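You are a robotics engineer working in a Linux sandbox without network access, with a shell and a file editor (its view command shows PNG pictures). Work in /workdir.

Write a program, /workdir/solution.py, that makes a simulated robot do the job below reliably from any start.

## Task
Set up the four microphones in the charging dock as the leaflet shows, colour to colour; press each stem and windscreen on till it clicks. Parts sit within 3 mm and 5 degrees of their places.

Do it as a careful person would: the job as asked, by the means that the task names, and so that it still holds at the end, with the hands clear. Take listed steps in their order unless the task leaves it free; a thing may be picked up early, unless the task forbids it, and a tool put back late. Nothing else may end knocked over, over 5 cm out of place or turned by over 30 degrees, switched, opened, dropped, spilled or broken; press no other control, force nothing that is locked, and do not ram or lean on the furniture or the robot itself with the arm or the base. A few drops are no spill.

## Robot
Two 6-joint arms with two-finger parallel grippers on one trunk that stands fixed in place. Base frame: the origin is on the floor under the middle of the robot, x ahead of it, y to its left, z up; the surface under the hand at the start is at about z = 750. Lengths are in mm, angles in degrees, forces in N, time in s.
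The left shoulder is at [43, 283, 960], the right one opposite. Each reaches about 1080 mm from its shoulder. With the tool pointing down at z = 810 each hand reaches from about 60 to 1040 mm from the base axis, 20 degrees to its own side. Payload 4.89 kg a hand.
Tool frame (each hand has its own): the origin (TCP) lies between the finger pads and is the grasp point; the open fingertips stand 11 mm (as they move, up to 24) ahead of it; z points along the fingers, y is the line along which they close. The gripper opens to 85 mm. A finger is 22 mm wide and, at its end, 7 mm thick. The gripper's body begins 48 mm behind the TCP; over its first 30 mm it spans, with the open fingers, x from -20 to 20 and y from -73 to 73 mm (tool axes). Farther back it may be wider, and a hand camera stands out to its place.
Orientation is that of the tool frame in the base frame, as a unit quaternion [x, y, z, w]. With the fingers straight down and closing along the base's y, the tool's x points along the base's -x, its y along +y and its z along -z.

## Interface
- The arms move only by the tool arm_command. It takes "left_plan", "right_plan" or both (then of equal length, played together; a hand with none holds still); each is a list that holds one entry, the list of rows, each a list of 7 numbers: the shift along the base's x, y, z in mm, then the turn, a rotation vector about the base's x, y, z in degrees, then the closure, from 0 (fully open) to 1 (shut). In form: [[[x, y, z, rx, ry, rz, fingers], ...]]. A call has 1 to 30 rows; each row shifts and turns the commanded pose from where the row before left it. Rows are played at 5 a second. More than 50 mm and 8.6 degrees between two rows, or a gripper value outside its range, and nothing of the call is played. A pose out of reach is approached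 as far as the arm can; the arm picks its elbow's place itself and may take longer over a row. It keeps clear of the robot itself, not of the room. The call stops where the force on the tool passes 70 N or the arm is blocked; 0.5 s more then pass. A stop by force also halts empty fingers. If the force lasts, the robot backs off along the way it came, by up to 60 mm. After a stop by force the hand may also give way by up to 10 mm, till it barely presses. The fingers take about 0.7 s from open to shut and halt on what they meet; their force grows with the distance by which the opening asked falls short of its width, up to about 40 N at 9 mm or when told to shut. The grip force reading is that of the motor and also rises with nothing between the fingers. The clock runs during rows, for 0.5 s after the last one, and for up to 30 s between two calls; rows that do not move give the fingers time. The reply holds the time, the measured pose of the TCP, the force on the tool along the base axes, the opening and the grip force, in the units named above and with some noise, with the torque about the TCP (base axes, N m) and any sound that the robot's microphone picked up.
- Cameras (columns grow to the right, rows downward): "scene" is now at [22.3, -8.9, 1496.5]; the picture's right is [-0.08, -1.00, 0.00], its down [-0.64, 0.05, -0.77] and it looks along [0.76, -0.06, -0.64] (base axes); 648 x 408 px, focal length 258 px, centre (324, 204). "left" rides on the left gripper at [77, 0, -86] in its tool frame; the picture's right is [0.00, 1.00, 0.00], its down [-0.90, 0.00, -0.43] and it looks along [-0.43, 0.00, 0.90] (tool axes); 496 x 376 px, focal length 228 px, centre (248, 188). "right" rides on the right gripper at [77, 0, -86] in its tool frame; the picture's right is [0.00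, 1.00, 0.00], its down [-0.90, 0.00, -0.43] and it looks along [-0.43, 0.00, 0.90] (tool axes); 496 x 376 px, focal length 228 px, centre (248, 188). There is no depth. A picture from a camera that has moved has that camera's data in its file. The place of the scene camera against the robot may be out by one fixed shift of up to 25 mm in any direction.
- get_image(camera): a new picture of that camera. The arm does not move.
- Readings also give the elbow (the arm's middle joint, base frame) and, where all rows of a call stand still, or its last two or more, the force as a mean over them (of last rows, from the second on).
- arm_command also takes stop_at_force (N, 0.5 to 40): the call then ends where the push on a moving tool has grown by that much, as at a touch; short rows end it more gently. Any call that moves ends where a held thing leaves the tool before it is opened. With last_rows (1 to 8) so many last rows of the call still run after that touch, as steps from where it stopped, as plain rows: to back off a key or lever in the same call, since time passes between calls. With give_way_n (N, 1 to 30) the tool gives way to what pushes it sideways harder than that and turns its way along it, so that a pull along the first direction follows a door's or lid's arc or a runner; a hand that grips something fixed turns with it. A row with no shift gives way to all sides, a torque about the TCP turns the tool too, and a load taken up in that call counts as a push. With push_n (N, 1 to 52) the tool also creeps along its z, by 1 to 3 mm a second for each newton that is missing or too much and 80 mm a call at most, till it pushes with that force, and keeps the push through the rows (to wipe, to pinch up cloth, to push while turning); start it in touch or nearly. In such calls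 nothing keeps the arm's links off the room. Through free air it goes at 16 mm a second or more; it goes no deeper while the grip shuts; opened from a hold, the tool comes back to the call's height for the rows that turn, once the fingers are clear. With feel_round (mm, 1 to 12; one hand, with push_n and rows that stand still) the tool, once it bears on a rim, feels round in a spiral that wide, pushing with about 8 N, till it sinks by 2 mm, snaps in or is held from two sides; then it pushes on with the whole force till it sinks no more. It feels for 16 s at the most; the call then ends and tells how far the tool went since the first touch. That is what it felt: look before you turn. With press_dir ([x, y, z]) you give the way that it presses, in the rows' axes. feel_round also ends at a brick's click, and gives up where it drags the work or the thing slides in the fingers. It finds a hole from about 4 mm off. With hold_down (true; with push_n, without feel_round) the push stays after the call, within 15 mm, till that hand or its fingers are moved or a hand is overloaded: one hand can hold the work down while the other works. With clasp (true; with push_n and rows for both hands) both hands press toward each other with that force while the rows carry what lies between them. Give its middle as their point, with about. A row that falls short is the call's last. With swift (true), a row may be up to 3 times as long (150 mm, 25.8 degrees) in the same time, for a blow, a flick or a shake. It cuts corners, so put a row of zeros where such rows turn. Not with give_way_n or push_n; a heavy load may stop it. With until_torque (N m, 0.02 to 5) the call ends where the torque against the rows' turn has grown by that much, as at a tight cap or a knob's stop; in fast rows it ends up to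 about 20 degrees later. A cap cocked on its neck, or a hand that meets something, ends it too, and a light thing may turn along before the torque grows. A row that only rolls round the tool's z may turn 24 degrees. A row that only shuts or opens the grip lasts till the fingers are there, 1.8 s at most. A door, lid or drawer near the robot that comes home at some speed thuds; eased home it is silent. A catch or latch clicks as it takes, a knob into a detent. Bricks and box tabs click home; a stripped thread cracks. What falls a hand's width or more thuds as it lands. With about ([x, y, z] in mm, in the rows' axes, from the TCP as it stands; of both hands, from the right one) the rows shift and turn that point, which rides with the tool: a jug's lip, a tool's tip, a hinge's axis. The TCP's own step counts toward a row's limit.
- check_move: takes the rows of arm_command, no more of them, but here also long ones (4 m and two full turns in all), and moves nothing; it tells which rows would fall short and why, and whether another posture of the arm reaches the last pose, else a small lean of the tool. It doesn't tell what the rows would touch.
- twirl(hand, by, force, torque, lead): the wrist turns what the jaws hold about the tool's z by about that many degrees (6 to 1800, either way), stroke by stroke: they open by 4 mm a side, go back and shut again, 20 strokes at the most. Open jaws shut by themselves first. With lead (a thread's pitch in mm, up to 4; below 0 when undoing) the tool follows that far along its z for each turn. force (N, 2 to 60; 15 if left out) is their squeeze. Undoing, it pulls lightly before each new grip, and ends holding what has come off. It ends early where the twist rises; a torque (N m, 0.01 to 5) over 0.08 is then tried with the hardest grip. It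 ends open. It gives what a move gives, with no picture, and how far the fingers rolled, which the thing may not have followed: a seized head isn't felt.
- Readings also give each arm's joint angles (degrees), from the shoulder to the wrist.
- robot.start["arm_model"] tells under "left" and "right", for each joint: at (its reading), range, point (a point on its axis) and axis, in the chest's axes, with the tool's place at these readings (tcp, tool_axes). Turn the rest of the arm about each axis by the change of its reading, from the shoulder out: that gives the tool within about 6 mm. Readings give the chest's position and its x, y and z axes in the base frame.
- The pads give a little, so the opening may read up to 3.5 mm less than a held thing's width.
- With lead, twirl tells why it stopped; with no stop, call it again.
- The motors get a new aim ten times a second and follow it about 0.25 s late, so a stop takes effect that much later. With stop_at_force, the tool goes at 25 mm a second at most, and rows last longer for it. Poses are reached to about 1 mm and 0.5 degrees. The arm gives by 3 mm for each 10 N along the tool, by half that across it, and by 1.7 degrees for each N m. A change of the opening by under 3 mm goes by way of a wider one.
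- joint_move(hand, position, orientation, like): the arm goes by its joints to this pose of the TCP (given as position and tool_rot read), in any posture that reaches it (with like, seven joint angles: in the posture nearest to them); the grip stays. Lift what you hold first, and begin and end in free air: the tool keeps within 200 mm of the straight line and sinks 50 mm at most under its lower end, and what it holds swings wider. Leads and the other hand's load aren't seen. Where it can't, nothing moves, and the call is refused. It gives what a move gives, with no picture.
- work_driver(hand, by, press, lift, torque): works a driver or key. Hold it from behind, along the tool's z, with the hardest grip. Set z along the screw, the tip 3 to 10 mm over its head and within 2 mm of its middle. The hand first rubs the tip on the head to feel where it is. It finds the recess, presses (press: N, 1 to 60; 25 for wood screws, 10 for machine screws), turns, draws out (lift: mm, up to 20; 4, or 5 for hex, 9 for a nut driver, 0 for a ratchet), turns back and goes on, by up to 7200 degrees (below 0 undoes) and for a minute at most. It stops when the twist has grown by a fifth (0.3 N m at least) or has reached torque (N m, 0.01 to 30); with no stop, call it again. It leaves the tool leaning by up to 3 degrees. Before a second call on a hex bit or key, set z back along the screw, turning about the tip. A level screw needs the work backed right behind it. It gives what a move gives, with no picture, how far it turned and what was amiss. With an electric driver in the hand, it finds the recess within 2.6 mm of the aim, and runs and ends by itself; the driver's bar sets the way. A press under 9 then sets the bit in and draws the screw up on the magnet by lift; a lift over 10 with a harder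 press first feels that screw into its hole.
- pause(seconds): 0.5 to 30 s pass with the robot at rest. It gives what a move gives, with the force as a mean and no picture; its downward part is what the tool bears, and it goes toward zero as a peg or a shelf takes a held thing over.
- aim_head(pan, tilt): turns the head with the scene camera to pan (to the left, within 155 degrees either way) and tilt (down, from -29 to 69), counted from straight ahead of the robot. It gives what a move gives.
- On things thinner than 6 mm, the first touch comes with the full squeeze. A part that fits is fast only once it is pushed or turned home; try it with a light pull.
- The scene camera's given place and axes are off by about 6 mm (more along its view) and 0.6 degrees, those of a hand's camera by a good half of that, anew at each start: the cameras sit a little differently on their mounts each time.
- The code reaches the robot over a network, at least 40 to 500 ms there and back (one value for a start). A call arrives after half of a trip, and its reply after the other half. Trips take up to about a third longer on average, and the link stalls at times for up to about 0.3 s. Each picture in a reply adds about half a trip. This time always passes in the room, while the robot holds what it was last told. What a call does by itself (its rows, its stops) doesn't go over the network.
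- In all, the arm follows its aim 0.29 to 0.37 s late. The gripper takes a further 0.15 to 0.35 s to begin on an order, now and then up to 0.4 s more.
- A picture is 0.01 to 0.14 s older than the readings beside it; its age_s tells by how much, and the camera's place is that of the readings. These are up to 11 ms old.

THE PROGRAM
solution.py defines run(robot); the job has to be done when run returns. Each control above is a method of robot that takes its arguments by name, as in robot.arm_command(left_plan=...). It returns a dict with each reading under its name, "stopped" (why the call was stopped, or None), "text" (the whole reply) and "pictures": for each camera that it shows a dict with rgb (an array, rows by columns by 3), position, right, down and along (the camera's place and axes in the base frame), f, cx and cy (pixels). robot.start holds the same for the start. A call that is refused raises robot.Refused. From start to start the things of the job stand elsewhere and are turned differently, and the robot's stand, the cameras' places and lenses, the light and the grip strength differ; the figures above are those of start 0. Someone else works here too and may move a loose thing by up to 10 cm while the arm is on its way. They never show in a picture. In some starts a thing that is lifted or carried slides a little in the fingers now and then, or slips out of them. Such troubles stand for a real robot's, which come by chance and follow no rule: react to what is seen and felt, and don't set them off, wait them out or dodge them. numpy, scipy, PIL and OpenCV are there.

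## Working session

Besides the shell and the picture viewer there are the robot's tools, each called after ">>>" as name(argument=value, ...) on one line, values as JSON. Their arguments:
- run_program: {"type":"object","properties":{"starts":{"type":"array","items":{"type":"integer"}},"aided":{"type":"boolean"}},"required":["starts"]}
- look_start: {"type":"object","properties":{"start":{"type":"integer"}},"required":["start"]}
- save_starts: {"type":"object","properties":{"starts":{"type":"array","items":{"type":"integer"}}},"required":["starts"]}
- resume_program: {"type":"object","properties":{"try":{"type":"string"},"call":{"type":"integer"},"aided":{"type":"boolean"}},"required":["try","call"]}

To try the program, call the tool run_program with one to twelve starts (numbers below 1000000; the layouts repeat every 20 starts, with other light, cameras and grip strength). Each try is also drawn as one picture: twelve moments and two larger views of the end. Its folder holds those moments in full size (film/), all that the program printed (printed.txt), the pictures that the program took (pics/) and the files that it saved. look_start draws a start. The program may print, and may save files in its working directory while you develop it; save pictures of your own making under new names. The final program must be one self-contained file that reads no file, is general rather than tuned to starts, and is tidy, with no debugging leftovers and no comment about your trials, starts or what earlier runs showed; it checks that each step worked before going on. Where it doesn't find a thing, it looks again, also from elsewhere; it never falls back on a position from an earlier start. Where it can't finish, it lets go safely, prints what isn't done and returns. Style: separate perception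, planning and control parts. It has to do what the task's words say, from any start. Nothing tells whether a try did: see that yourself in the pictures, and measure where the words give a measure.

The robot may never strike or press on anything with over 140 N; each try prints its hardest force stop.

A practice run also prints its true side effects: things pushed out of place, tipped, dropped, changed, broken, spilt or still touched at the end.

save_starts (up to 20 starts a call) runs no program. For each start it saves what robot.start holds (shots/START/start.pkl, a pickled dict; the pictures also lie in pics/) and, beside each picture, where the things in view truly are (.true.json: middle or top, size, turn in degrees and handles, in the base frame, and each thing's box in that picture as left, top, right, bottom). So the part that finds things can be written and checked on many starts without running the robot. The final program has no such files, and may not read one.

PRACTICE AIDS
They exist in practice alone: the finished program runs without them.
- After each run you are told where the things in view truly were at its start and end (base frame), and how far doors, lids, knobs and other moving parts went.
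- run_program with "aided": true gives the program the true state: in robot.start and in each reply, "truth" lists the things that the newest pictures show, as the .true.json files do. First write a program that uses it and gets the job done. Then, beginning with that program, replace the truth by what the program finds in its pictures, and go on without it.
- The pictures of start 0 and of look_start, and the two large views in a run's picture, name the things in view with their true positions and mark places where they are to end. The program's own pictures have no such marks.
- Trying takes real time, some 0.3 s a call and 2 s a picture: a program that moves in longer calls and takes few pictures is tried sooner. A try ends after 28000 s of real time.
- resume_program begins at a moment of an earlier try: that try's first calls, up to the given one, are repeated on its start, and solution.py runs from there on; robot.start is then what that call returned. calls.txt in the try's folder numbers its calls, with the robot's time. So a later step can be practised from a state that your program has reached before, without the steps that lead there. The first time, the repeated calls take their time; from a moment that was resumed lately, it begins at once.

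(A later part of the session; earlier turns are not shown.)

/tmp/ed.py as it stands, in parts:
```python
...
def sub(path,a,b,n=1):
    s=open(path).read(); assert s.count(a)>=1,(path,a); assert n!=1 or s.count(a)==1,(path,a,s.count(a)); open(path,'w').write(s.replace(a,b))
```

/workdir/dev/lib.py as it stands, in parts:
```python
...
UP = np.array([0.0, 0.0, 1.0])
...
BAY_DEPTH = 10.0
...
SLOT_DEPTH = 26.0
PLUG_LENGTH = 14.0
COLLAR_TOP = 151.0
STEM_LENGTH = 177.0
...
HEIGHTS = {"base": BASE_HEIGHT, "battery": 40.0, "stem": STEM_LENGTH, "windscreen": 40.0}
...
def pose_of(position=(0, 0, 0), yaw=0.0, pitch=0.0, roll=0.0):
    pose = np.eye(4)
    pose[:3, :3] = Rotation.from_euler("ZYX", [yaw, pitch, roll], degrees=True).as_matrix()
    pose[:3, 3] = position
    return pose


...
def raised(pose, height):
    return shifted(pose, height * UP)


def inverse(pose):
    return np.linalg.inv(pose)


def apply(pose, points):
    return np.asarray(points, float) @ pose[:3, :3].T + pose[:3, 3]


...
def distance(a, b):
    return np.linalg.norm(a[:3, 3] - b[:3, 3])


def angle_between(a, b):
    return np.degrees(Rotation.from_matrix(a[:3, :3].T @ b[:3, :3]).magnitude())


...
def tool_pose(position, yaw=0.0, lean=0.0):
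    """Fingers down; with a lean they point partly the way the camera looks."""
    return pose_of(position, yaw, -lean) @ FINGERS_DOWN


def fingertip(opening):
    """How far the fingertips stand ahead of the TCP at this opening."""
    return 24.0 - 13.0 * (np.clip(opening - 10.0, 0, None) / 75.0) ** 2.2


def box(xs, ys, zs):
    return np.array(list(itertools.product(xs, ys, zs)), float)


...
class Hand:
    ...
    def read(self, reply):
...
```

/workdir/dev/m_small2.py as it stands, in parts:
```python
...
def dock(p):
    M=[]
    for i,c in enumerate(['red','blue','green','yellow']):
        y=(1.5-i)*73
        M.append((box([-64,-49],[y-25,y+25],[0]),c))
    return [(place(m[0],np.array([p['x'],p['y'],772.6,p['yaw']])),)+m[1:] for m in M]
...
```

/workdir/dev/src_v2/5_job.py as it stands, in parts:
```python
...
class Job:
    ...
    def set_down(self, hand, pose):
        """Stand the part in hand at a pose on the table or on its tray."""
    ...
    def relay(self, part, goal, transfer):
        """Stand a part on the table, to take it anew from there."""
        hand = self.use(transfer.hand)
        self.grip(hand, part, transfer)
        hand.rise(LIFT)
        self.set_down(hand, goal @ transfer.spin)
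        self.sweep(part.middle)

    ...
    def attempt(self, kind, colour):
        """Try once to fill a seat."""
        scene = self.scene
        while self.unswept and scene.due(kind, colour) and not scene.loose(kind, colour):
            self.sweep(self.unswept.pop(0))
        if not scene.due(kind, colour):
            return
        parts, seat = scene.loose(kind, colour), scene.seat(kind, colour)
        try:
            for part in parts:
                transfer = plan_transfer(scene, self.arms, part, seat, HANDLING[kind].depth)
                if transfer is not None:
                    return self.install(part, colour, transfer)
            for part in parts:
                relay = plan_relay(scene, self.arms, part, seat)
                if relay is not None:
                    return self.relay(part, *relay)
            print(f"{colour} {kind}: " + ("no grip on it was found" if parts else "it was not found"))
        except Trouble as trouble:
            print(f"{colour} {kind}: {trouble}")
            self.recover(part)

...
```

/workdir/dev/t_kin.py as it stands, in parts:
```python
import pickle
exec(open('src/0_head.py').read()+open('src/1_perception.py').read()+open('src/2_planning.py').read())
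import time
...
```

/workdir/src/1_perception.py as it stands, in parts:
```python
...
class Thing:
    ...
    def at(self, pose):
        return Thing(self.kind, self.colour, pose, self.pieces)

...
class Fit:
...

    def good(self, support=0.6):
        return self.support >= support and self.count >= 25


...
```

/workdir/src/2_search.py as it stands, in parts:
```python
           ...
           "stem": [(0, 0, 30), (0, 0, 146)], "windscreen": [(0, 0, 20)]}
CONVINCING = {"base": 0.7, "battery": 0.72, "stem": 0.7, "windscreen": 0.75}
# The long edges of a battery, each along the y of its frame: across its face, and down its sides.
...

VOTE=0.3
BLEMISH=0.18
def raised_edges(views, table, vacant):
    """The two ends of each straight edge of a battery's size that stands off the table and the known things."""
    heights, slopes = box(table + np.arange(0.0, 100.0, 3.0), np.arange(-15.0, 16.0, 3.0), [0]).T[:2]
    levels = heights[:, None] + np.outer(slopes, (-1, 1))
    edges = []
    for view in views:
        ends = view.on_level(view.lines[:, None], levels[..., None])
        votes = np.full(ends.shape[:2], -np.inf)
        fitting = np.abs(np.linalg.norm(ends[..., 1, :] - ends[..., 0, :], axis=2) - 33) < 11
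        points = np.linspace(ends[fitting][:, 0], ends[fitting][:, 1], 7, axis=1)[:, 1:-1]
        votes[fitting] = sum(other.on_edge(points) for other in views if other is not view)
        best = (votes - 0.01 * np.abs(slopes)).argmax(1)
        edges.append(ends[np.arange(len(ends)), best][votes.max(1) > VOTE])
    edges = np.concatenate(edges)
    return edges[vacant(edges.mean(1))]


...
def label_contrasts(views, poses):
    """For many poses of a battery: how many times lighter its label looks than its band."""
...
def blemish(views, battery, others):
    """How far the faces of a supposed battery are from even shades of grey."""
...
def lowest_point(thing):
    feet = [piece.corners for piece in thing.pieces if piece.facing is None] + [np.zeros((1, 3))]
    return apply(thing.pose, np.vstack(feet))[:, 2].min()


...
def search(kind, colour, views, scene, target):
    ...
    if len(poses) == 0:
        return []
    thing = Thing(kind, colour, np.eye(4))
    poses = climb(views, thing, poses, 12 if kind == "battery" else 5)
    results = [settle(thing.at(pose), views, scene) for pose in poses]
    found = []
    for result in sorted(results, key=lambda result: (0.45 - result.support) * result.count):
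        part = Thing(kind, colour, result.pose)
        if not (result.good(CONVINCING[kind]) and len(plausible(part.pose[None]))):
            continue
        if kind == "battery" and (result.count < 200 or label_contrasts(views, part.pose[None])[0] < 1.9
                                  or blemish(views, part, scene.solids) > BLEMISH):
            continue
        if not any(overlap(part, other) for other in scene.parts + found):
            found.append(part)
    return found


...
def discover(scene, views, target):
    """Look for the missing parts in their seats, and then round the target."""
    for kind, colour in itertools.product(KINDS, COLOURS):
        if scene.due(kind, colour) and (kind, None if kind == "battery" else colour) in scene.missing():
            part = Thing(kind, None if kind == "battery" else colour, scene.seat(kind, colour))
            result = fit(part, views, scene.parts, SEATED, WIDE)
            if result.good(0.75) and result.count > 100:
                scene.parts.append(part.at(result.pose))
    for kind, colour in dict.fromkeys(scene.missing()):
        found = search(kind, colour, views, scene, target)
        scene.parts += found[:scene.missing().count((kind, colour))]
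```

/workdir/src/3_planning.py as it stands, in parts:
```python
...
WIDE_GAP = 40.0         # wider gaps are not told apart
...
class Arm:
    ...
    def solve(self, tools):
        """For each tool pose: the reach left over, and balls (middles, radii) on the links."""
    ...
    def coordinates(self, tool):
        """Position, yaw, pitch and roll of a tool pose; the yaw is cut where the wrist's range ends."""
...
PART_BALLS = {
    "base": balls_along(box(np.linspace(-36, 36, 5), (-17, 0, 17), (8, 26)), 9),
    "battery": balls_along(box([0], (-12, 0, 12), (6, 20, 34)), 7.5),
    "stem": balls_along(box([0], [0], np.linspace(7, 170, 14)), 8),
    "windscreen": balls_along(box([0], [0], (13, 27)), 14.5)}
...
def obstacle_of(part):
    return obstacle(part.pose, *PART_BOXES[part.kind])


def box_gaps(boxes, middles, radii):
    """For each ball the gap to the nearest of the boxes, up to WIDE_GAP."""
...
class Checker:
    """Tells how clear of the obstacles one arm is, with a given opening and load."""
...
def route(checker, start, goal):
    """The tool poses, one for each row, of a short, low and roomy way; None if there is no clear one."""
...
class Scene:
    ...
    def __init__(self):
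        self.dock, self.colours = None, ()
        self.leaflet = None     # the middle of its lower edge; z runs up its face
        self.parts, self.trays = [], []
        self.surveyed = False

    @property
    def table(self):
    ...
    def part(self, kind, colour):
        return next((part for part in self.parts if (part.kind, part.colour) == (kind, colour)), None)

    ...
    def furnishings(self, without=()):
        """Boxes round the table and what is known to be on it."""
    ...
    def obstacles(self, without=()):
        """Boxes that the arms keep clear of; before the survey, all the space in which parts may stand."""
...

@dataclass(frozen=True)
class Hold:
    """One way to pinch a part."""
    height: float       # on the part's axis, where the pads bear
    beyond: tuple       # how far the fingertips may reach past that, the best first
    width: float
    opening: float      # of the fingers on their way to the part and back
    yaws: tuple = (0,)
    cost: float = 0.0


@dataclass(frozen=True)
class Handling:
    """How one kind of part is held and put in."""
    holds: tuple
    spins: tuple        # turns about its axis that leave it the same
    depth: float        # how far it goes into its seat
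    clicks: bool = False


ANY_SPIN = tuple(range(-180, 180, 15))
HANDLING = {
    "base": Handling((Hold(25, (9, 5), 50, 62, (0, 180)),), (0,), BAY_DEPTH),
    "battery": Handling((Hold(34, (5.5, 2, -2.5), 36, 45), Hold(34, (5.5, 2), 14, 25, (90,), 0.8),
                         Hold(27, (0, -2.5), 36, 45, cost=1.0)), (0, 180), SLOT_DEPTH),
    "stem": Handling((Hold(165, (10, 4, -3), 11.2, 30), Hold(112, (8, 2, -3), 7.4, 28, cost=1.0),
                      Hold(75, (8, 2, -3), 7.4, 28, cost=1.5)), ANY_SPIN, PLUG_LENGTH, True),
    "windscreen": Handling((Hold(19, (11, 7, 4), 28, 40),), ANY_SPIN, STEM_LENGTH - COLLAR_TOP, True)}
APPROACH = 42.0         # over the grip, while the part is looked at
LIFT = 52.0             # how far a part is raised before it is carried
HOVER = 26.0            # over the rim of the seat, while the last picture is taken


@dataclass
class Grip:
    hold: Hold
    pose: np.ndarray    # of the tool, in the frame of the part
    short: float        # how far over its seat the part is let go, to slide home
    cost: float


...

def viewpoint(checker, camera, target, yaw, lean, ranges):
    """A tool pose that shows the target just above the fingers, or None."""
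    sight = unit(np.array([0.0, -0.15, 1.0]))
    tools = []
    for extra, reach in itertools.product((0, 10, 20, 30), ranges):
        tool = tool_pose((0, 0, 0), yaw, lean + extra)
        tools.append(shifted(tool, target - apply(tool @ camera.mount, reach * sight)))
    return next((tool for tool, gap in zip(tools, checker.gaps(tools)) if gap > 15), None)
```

View /tmp/a.png

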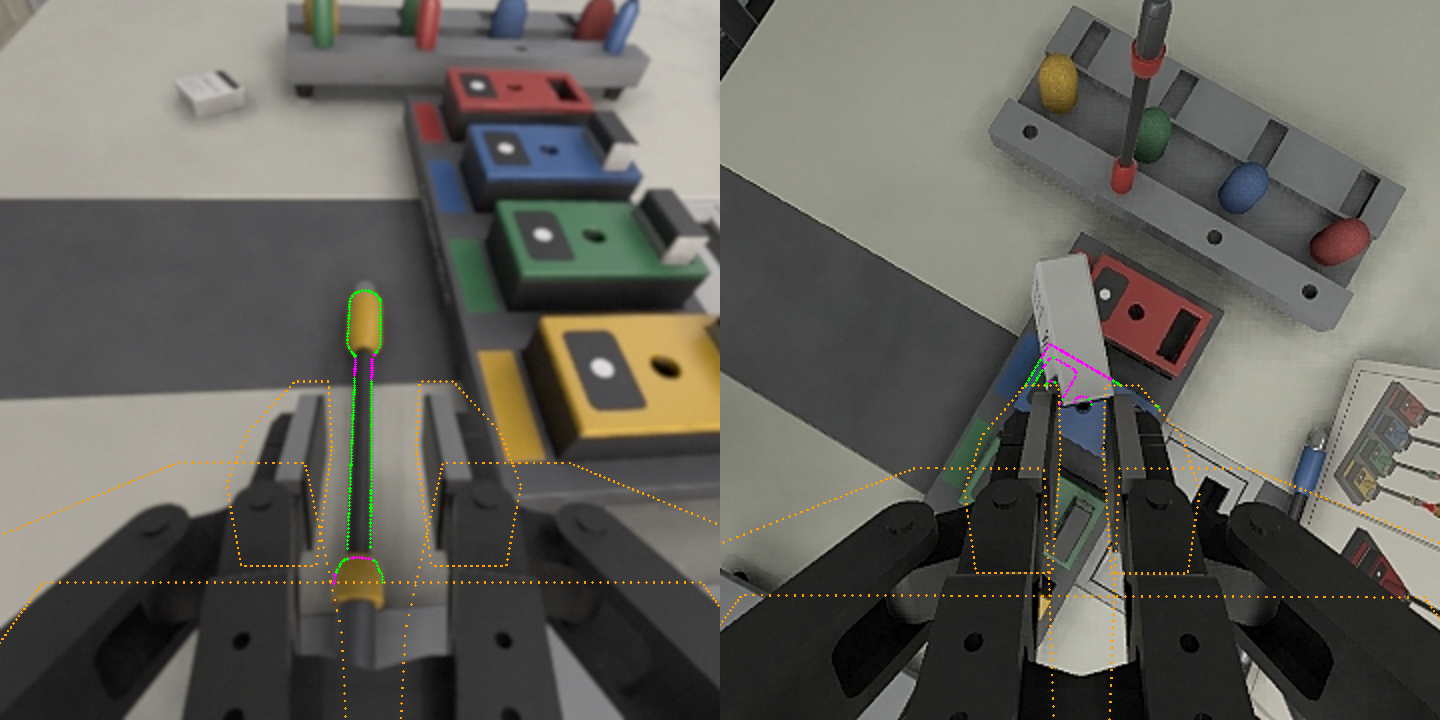

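```bash
cd /workdir && export OMP_NUM_THREADS=1 OPENBLAS_NUM_THREADS=1 && grep -h "fit held" runs/01[01]_*/printed.txt | awk '{k=($3=="battery")?$3:$4; for(i=1;i<=NF;i++) if($i ~ /^s0|^s1/) print k, substr($i,2)}' | sort -k1,1 -k2,2n | awk '{a[$1]=a[$1]" "$2; n[$1]++} END{for(k in a) print k, n[k], substr(a[k],1,70)}'
python3 - <<'E'
import sys; sys.path.insert(0,'dev')
from ed import sub
P='src/3_planning.py'
s=open(P).read()
i=s.index('@dataclass(frozen=True)\nclass Hold'); j=s.index('def viewpoint')
s=s[:i]+'''@dataclass(frozen=True)
class Hold:
    """One way to pinch a part."""
    height: float       # on the part's axis, where the pads bear
    beyond: tuple       # how far the fingertips may reach past that, the best first
    width: float
    opening: float      # of the fingers on their way to the part and back
    turns: tuple = ((0, 0),)    # yaw and roll that bring the part's y onto the line of the grip
    cost: float = 0.0


@dataclass(frozen=True)
class Handling:
    """How one kind of part is held and put in."""
    holds: tuple        # for putting it in
    lifts: tuple        # for taking it out of an awkward place
    rests: tuple        # pitch and roll at which it may be put down, the handiest first
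    spins: tuple        # turns about its axis that leave it the same
    depth: float        # how far it goes into its seat
    clicks: bool = False


ANY_SPIN = tuple(range(-180, 180, 15))
BOTH_WAYS, FLATWISE, ENDWISE = ((0, 0), (180, 0)), ((90, 0),), ((0, 90), (0, -90))
HANDLING = {
    "base": Handling(
        holds=(Hold(25, (9, 5), 50, 62, BOTH_WAYS),),
        lifts=(Hold(22, (9, 4, -2), 50, 58, BOTH_WAYS),),
        rests=((0, 0),), spins=(0,), depth=BAY_DEPTH),
    "battery": Handling(
        holds=(Hold(34, (5.5, 2, -2.5), 36, 45), Hold(34, (5.5, 2), 14, 25, FLATWISE, 0.8),
               Hold(27, (0, -2.5), 36, 45, cost=1.0)),
        lifts=(Hold(20, (4, -1, -10), 36, 44), Hold(20, (0, -10), 14, 22, FLATWISE),
               Hold(20, (4, -1, -10), 40, 48, ENDWISE, 0.5)),
        rests=((0, 0), (90, 0), (0, 90), (180, 0)), spins=(0, 180), depth=SLOT_DEPTH),
    "stem": Handling(
        holds=(Hold(165, (10, 4, -3), 11.2, 30), Hold(112, (8, 2, -3), 7.4, 28, cost=1.0),
               Hold(75, (8, 2, -3), 7.4, 28, cost=1.5)),
        lifts=(Hold(112, (5, 2), 7.4, 22), Hold(75, (5, 2), 7.4, 22),
               Hold(30, (4,), 15.4, 26, cost=1.0), Hold(165, (4,), 11.2, 22, cost=1.0)),
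        rests=((90, 0),), spins=ANY_SPIN, depth=PLUG_LENGTH, clicks=True),
    "windscreen": Handling(
        holds=(Hold(19, (11, 7, 4), 28, 40),),
        lifts=(Hold(18, (8, 3), 28, 35), Hold(8, (2,), 28, 35, cost=0.7), Hold(27, (2,), 28, 35, cost=0.7),
               Hold(20, (7, 2), 40, 47, ENDWISE, 1.0)),
        rests=((0, 0), (90, 0), (180, 0)), spins=ANY_SPIN, depth=STEM_LENGTH - COLLAR_TOP, clicks=True)}
APPROACH = 42.0         # over the grip, while the part is looked at
LIFT = 52.0             # how far a part is raised before it is carried
HOVER = 26.0            # over the rim of the seat, while the last picture is taken


@dataclass
class Grip:
    hold: Hold
    pose: np.ndarray    # of the tool, in the frame of the part
    cost: float
    short: float = 0.0  # how far over its seat the part is let go, to slide home


def grips_for(holds, leans):
    """Each hold at each of its depths and turns, and at each lean."""
    for hold, lean in itertools.product(holds, leans):
        for (rank, beyond), (yaw, roll) in itertools.product(enumerate(hold.beyond), hold.turns):
            line = pose_of((0, 0, hold.height), yaw, roll=roll)
            pose = line @ tool_pose((0, 0, 0), 0, lean) @ pose_of((0, 0, beyond - fingertip(hold.width)))
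            yield lean, Grip(hold, pose, hold.cost + 0.7 * rank)


def seating_grips(kind):
    """The grips with which a kind of part can be put in, the most natural first."""
    grips = []
    for lean, grip in grips_for(HANDLING[kind].holds, range(-60, 76, 5)):
        if kind == "battery":
            tips = apply(grip.pose, box((-11, 11), [0], [fingertip(grip.hold.width)]))
            grip.short = max(0.0, SLOT_DEPTH + 2 - tips[:, 2].min())
        grip.cost += 0.08 * abs(lean) + 0.02 * max(0, -lean) + 0.15 * grip.short
        grips.append(grip)
    return sorted(grips, key=lambda grip: grip.cost)


@dataclass
class Transfer:
    """How one hand takes a part to a goal."""
    hand: str
    grip: Grip
    pick: np.ndarray    # the tool's pose in the frame of the part
    spin: np.ndarray    # the part's pose in the frame of the goal
    merit: float


BEST_EASE = 4.5


def ease(checker, tools, height):
    """How well the arm gets down to each tool pose from this height; -inf if not at all."""
    gaps = checker.gaps(tools)
    merits = np.full(len(tools), -np.inf)
    free = np.flatnonzero(gaps >= 0.5)
    if len(free):
        column = np.concatenate([raised(tools[free], z) for z in np.linspace(0, height, 6)[1:]])
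        above = checker.gaps(column).reshape(-1, len(free))
        least = np.minimum(gaps[free], above.min(0))
        spare = checker.arm.solve(column)[0].reshape(-1, len(free)).min(0)
        turned = np.abs([checker.arm.coordinates(tool)[3] for tool in tools[free]])
        merit = (0.8 * least.clip(0, 2.5) + 0.1 * least.clip(0, 5) + 0.05 * above[-1].clip(0, 20)
                 + 0.04 * spare.clip(0, 25) - 0.004 * turned - 2 * (1 + tools[free, 2, 2]))
        merits[free] = np.where(least >= 0.5, merit, -np.inf)
    return merits


def spins_of(part):
    return np.array([pose_of(yaw=spin) for spin in HANDLING[part.kind].spins])


def picks_of(scene, arms, part, grips):
    """Hand, grip, tool pose in the frame of the part and merit of each grip that can be taken."""
    others = scene.obstacles(without=[part])
    for grip, (hand, arm) in itertools.product(grips, arms.items()):
        poses = spins_of(part) @ grip.pose
        tools = part.pose @ poses
        merits = ease(Checker(arm, others + [obstacle_of(part)], grip.hold.opening), tools, LIFT)
        if np.isfinite(merits.max()):
            merits[Checker(arm, others, grip.hold.width).gaps(tools) < 0.5] = -np.inf
            for failed in scene.failed_grips:
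                merits -= [3 * (distance(tool, failed) < 12 and angle_between(tool, failed) < 12) for tool in tools]
        if np.isfinite(merits.max()):
            yield hand, grip, poses[merits.argmax()], merits.max()


def plan_transfer(scene, arms, part, picks, goal, depth=0.0):
    """The best way to bring a part down at the goal after one of the picks (the cheapest first), or None."""
    others = scene.obstacles(without=[part])
    best = None
    for hand, grip, pick, pick_merit in picks:
        if best is not None and 2 * BEST_EASE - grip.cost <= best.merit:
            break
        short = min(grip.short, depth)
        tools = raised(goal @ spins_of(part) @ pick, short)
        merits = ease(Checker(arms[hand], others + [obstacle_of(part.at(raised(goal, short)))], grip.hold.opening),
                      tools, max(APPROACH, depth + HOVER - short))
        merit = pick_merit + merits.max() - grip.cost
        if np.isfinite(merit) and (best is None or merit > best.merit + 0.02):
            loaded = Checker(arms[hand], others, grip.hold.width, (part.kind, inverse(pick)))
            over = raised(tools[merits.argmax()], depth + HOVER - short if depth else LIFT)
            if route(loaded, raised(part.pose @ pick, LIFT), over):
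                best = Transfer(hand, grip, pick, spins_of(part)[merits.argmax()], merit)
    return best


def plan_install(scene, arms, part, seat):
    picks = picks_of(scene, arms, part, seating_grips(part.kind))
    return plan_transfer(scene, arms, part, picks, seat, HANDLING[part.kind].depth)


def resting_places(scene, part, pitch, roll):
    """Poses at one attitude on the open table in front of the dock, at the nearest two places."""
    boxes, balls = scene.furnishings(without=[part])[1:], PART_BALLS[part.kind]
    spots = box(scene.dock.pose[0, 3] - np.array([200, 270]), (0, 90, -90, 180, -180), [0])
    places = []
    for spot, yaw in itertools.product(spots, (0, 90, -90, 180)):
        pose = pose_of(spot, yaw, pitch, roll) @ pose_of(-HEIGHTS[part.kind] / 2 * UP)
        pose = raised(pose, scene.table - lowest_point(part.at(pose)))
        if box_gaps(boxes, apply(pose, balls[:, :3]), balls[:, 3] + 20).min() >= WIDE_GAP:
            places.append(pose)
    return places[:8]


def plan_relay(scene, arms, part, seat):
    """A place on the table from which a part can better go to its seat, and the way there; or None."""
    how = HANDLING[part.kind]
    grips = sorted((grip for _, grip in grips_for(how.lifts, range(-180, 180, 15))), key=lambda grip: grip.cost)
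    picks = list(picks_of(scene, arms, part, grips))
    for pitch, roll in how.rests:
        for goal in resting_places(scene, part, pitch, roll):
            transfer = plan_transfer(scene, arms, part, picks, goal)
            if transfer is not None:
                pose, part.pose = part.pose, goal
                onward = pitch == 180 or plan_install(scene, arms, part, seat)
                part.pose = pose
                if onward:
                    return goal @ transfer.spin, transfer
    return None


def plan_release(scene, arm, part, in_hand, opening):
    """A place on the table where the part in hand can be put down as it is held, or None."""
    checker = Checker(arm, scene.obstacles(without=[part]), opening)
    for pitch, roll in HANDLING[part.kind].rests:
        for place in resting_places(scene, part, pitch, roll):
            poses = place @ spins_of(part)
            merits = ease(checker, poses @ inverse(in_hand), LIFT)
            if np.isfinite(merits.max()):
                return poses[merits.argmax()]
    return None


'''+s[j:]
open(P,'w').write(s)
sub(P,'''        self.surveyed = False
''','''        self.surveyed = False
        self.failed_grips = []  # tool poses of the grips that came to nothing
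''')
S='src/2_search.py'
sub(S,'''CONVINCING = {"base": 0.7, "battery": 0.72, "stem": 0.7, "windscreen": 0.75}''','''# The least support, and the least count of outline points, at which a find is believed.
CONVINCING = {"base": (0.7, 300), "battery": (0.72, 200), "stem": (0.72, 250), "windscreen": (0.75, 85)}''')
sub(S,'result.good(CONVINCING[kind])','result.good(*CONVINCING[kind])')
sub(S,'''(result.count < 200 or label_contrasts(views, part.pose[None])[0] < 1.9
                                  or blemish(views, part, scene.solids) > BLEMISH):''','''(label_contrasts(views, part.pose[None])[0] < 1.9
                                  or blemish(views, part, scene.solids) > 0.18):''')
sub(S,'VOTE=0.3\nBLEMISH=0.18\n','')
sub(S,'votes.max(1) > VOTE','votes.max(1) > 0.3')
sub(S,'result.good(0.75) and result.count > 100','result.good(0.75, 100)')
sub('src/1_perception.py','''    def good(self, support=0.6):
        return self.support >= support and self.count >= 25''','''    def good(self, support=0.6, count=25):
        return self.support >= support and self.count >= count''')
J='src/5_job.py'
sub(J,'''                transfer = plan_transfer(scene, self.arms, part, seat, HANDLING[kind].depth)
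''','''                transfer = plan_install(scene, self.arms, part, seat)
''')
sub(J,'self.set_down(hand, goal @ transfer.spin)','self.set_down(hand, goal)')
E
./build.sh; cat dev/t_plan.py
```

```text
battery 48  0.72 0.72 0.77 0.78 0.79 0.79 0.80 0.81 0.81 0.81 0.82 0.82 0.83 0.83
base 15  0.87 0.89 0.89 0.89 0.92 0.94 0.95 0.96 0.97 0.97 0.97 0.97 0.98 0.98
windscreen 19  0.45 0.47 0.48 0.49 0.49 0.52 0.53 0.58 0.68 0.68 0.74 0.74 0.78 0.80
stem 20  0.41 0.43 0.69 0.71 0.75 0.80 0.87 0.87 0.88 0.89 0.89 0.89 0.90 0.91
import sys,pickle,json,time,glob; sys.path.insert(0,'dev')
from lib import *
def world(i):
    st=pickle.load(open(f'shots/{i}/start.pkl','rb')); th={}
    for f in glob.glob(f'shots/{i}/pics/*.true.json'):
        for t in json.load(open(f))['things']: th[(t['name'],tuple(t['centre']))]=t
    sc=Scene(); sc.colours=['red','blue','green','yellow']; sc.surveyed=True
    d={1:(806,-185),10:(756,-185),12:(806,-35),14:(806,-135),17:(806,115)}.get(i%20,(806,-85))
    sc.dock=Thing('dock',None,pose_of([*d,772]),dock_pieces(sc.colours))
    for kind,cols in dict(base='blue yellow red green',battery='yellow green blue red',stem='green red yellow blue',windscreen='yellow green blue red').items():
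        L=[th[k] for k in sorted(th) if kind in k[0]]
        for c,t in zip(cols.split(),L): sc.parts.append(Thing(kind,c,pose_of([*t['centre'][:2],t['foot_top_z'][0]],t['yaw']+90)))
    sc.place_trays(); sc.leaflet=sc.dock.pose@pose_of((172,0,-22))@pose_of(pitch=LEAFLET_LEAN)
    return st,sc
def describe(g,arms,p,seat,sc,depth):
    arm=arms[g.hand]; a=p.pose@g.pick; b=raised(seat@g.spin@g.pick,g.grip.short)
    ch=Checker(arm,sc.obstacles([p]),g.grip.hold.width,(p.kind,inverse(g.pick)))
    w=route(ch,raised(a,LIFT),raised(b,depth+HOVER-g.grip.short)); A=arm.coordinates(a); B=arm.coordinates(b)
    e=Checker(arm,sc.obstacles(),g.grip.hold.opening); w0=route(e,tool_pose((480,arm.side*480,1090)),raised(a,APPROACH))
    return f"{g.hand[0]}{-B[4]:.0f} h{g.grip.hold.height:.0f}w{g.grip.hold.width:.0f} {A[3]:.0f}>{B[3]:.0f} m{g.merit:.1f} r{len(w)}c{ch.gaps(w).min():.0f}"+(f" a{e.gaps(w0).min():.0f}" if w0 else ' NOAPPROACH')
if __name__=='__main__':
  for i in map(int,sys.argv[1:]):
    st,sc=world(i); arms={h:Arm(h,st) for h in HANDS}; t=time.time(); print(i,len(sc.trays))
    for kind in KINDS:
        out=[]; how=HANDLING[kind]
        for c in sc.colours[::-1]:
            p=sc.part(kind,c); seat=sc.seat(kind,c); g=plan_transfer(sc,arms,p,seat,how.depth)
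            if g: out.append(c[0]+':'+describe(g,arms,p,seat,sc,how.depth))
            else: out.append(c[0]+':'+('RELAY' if plan_relay(sc,arms,p,seat) else 'NONE'))
            p.pose=seat
        print('  ',kind[:4],' | '.join(out))
    print('   t',round(time.time()-t,1))
```

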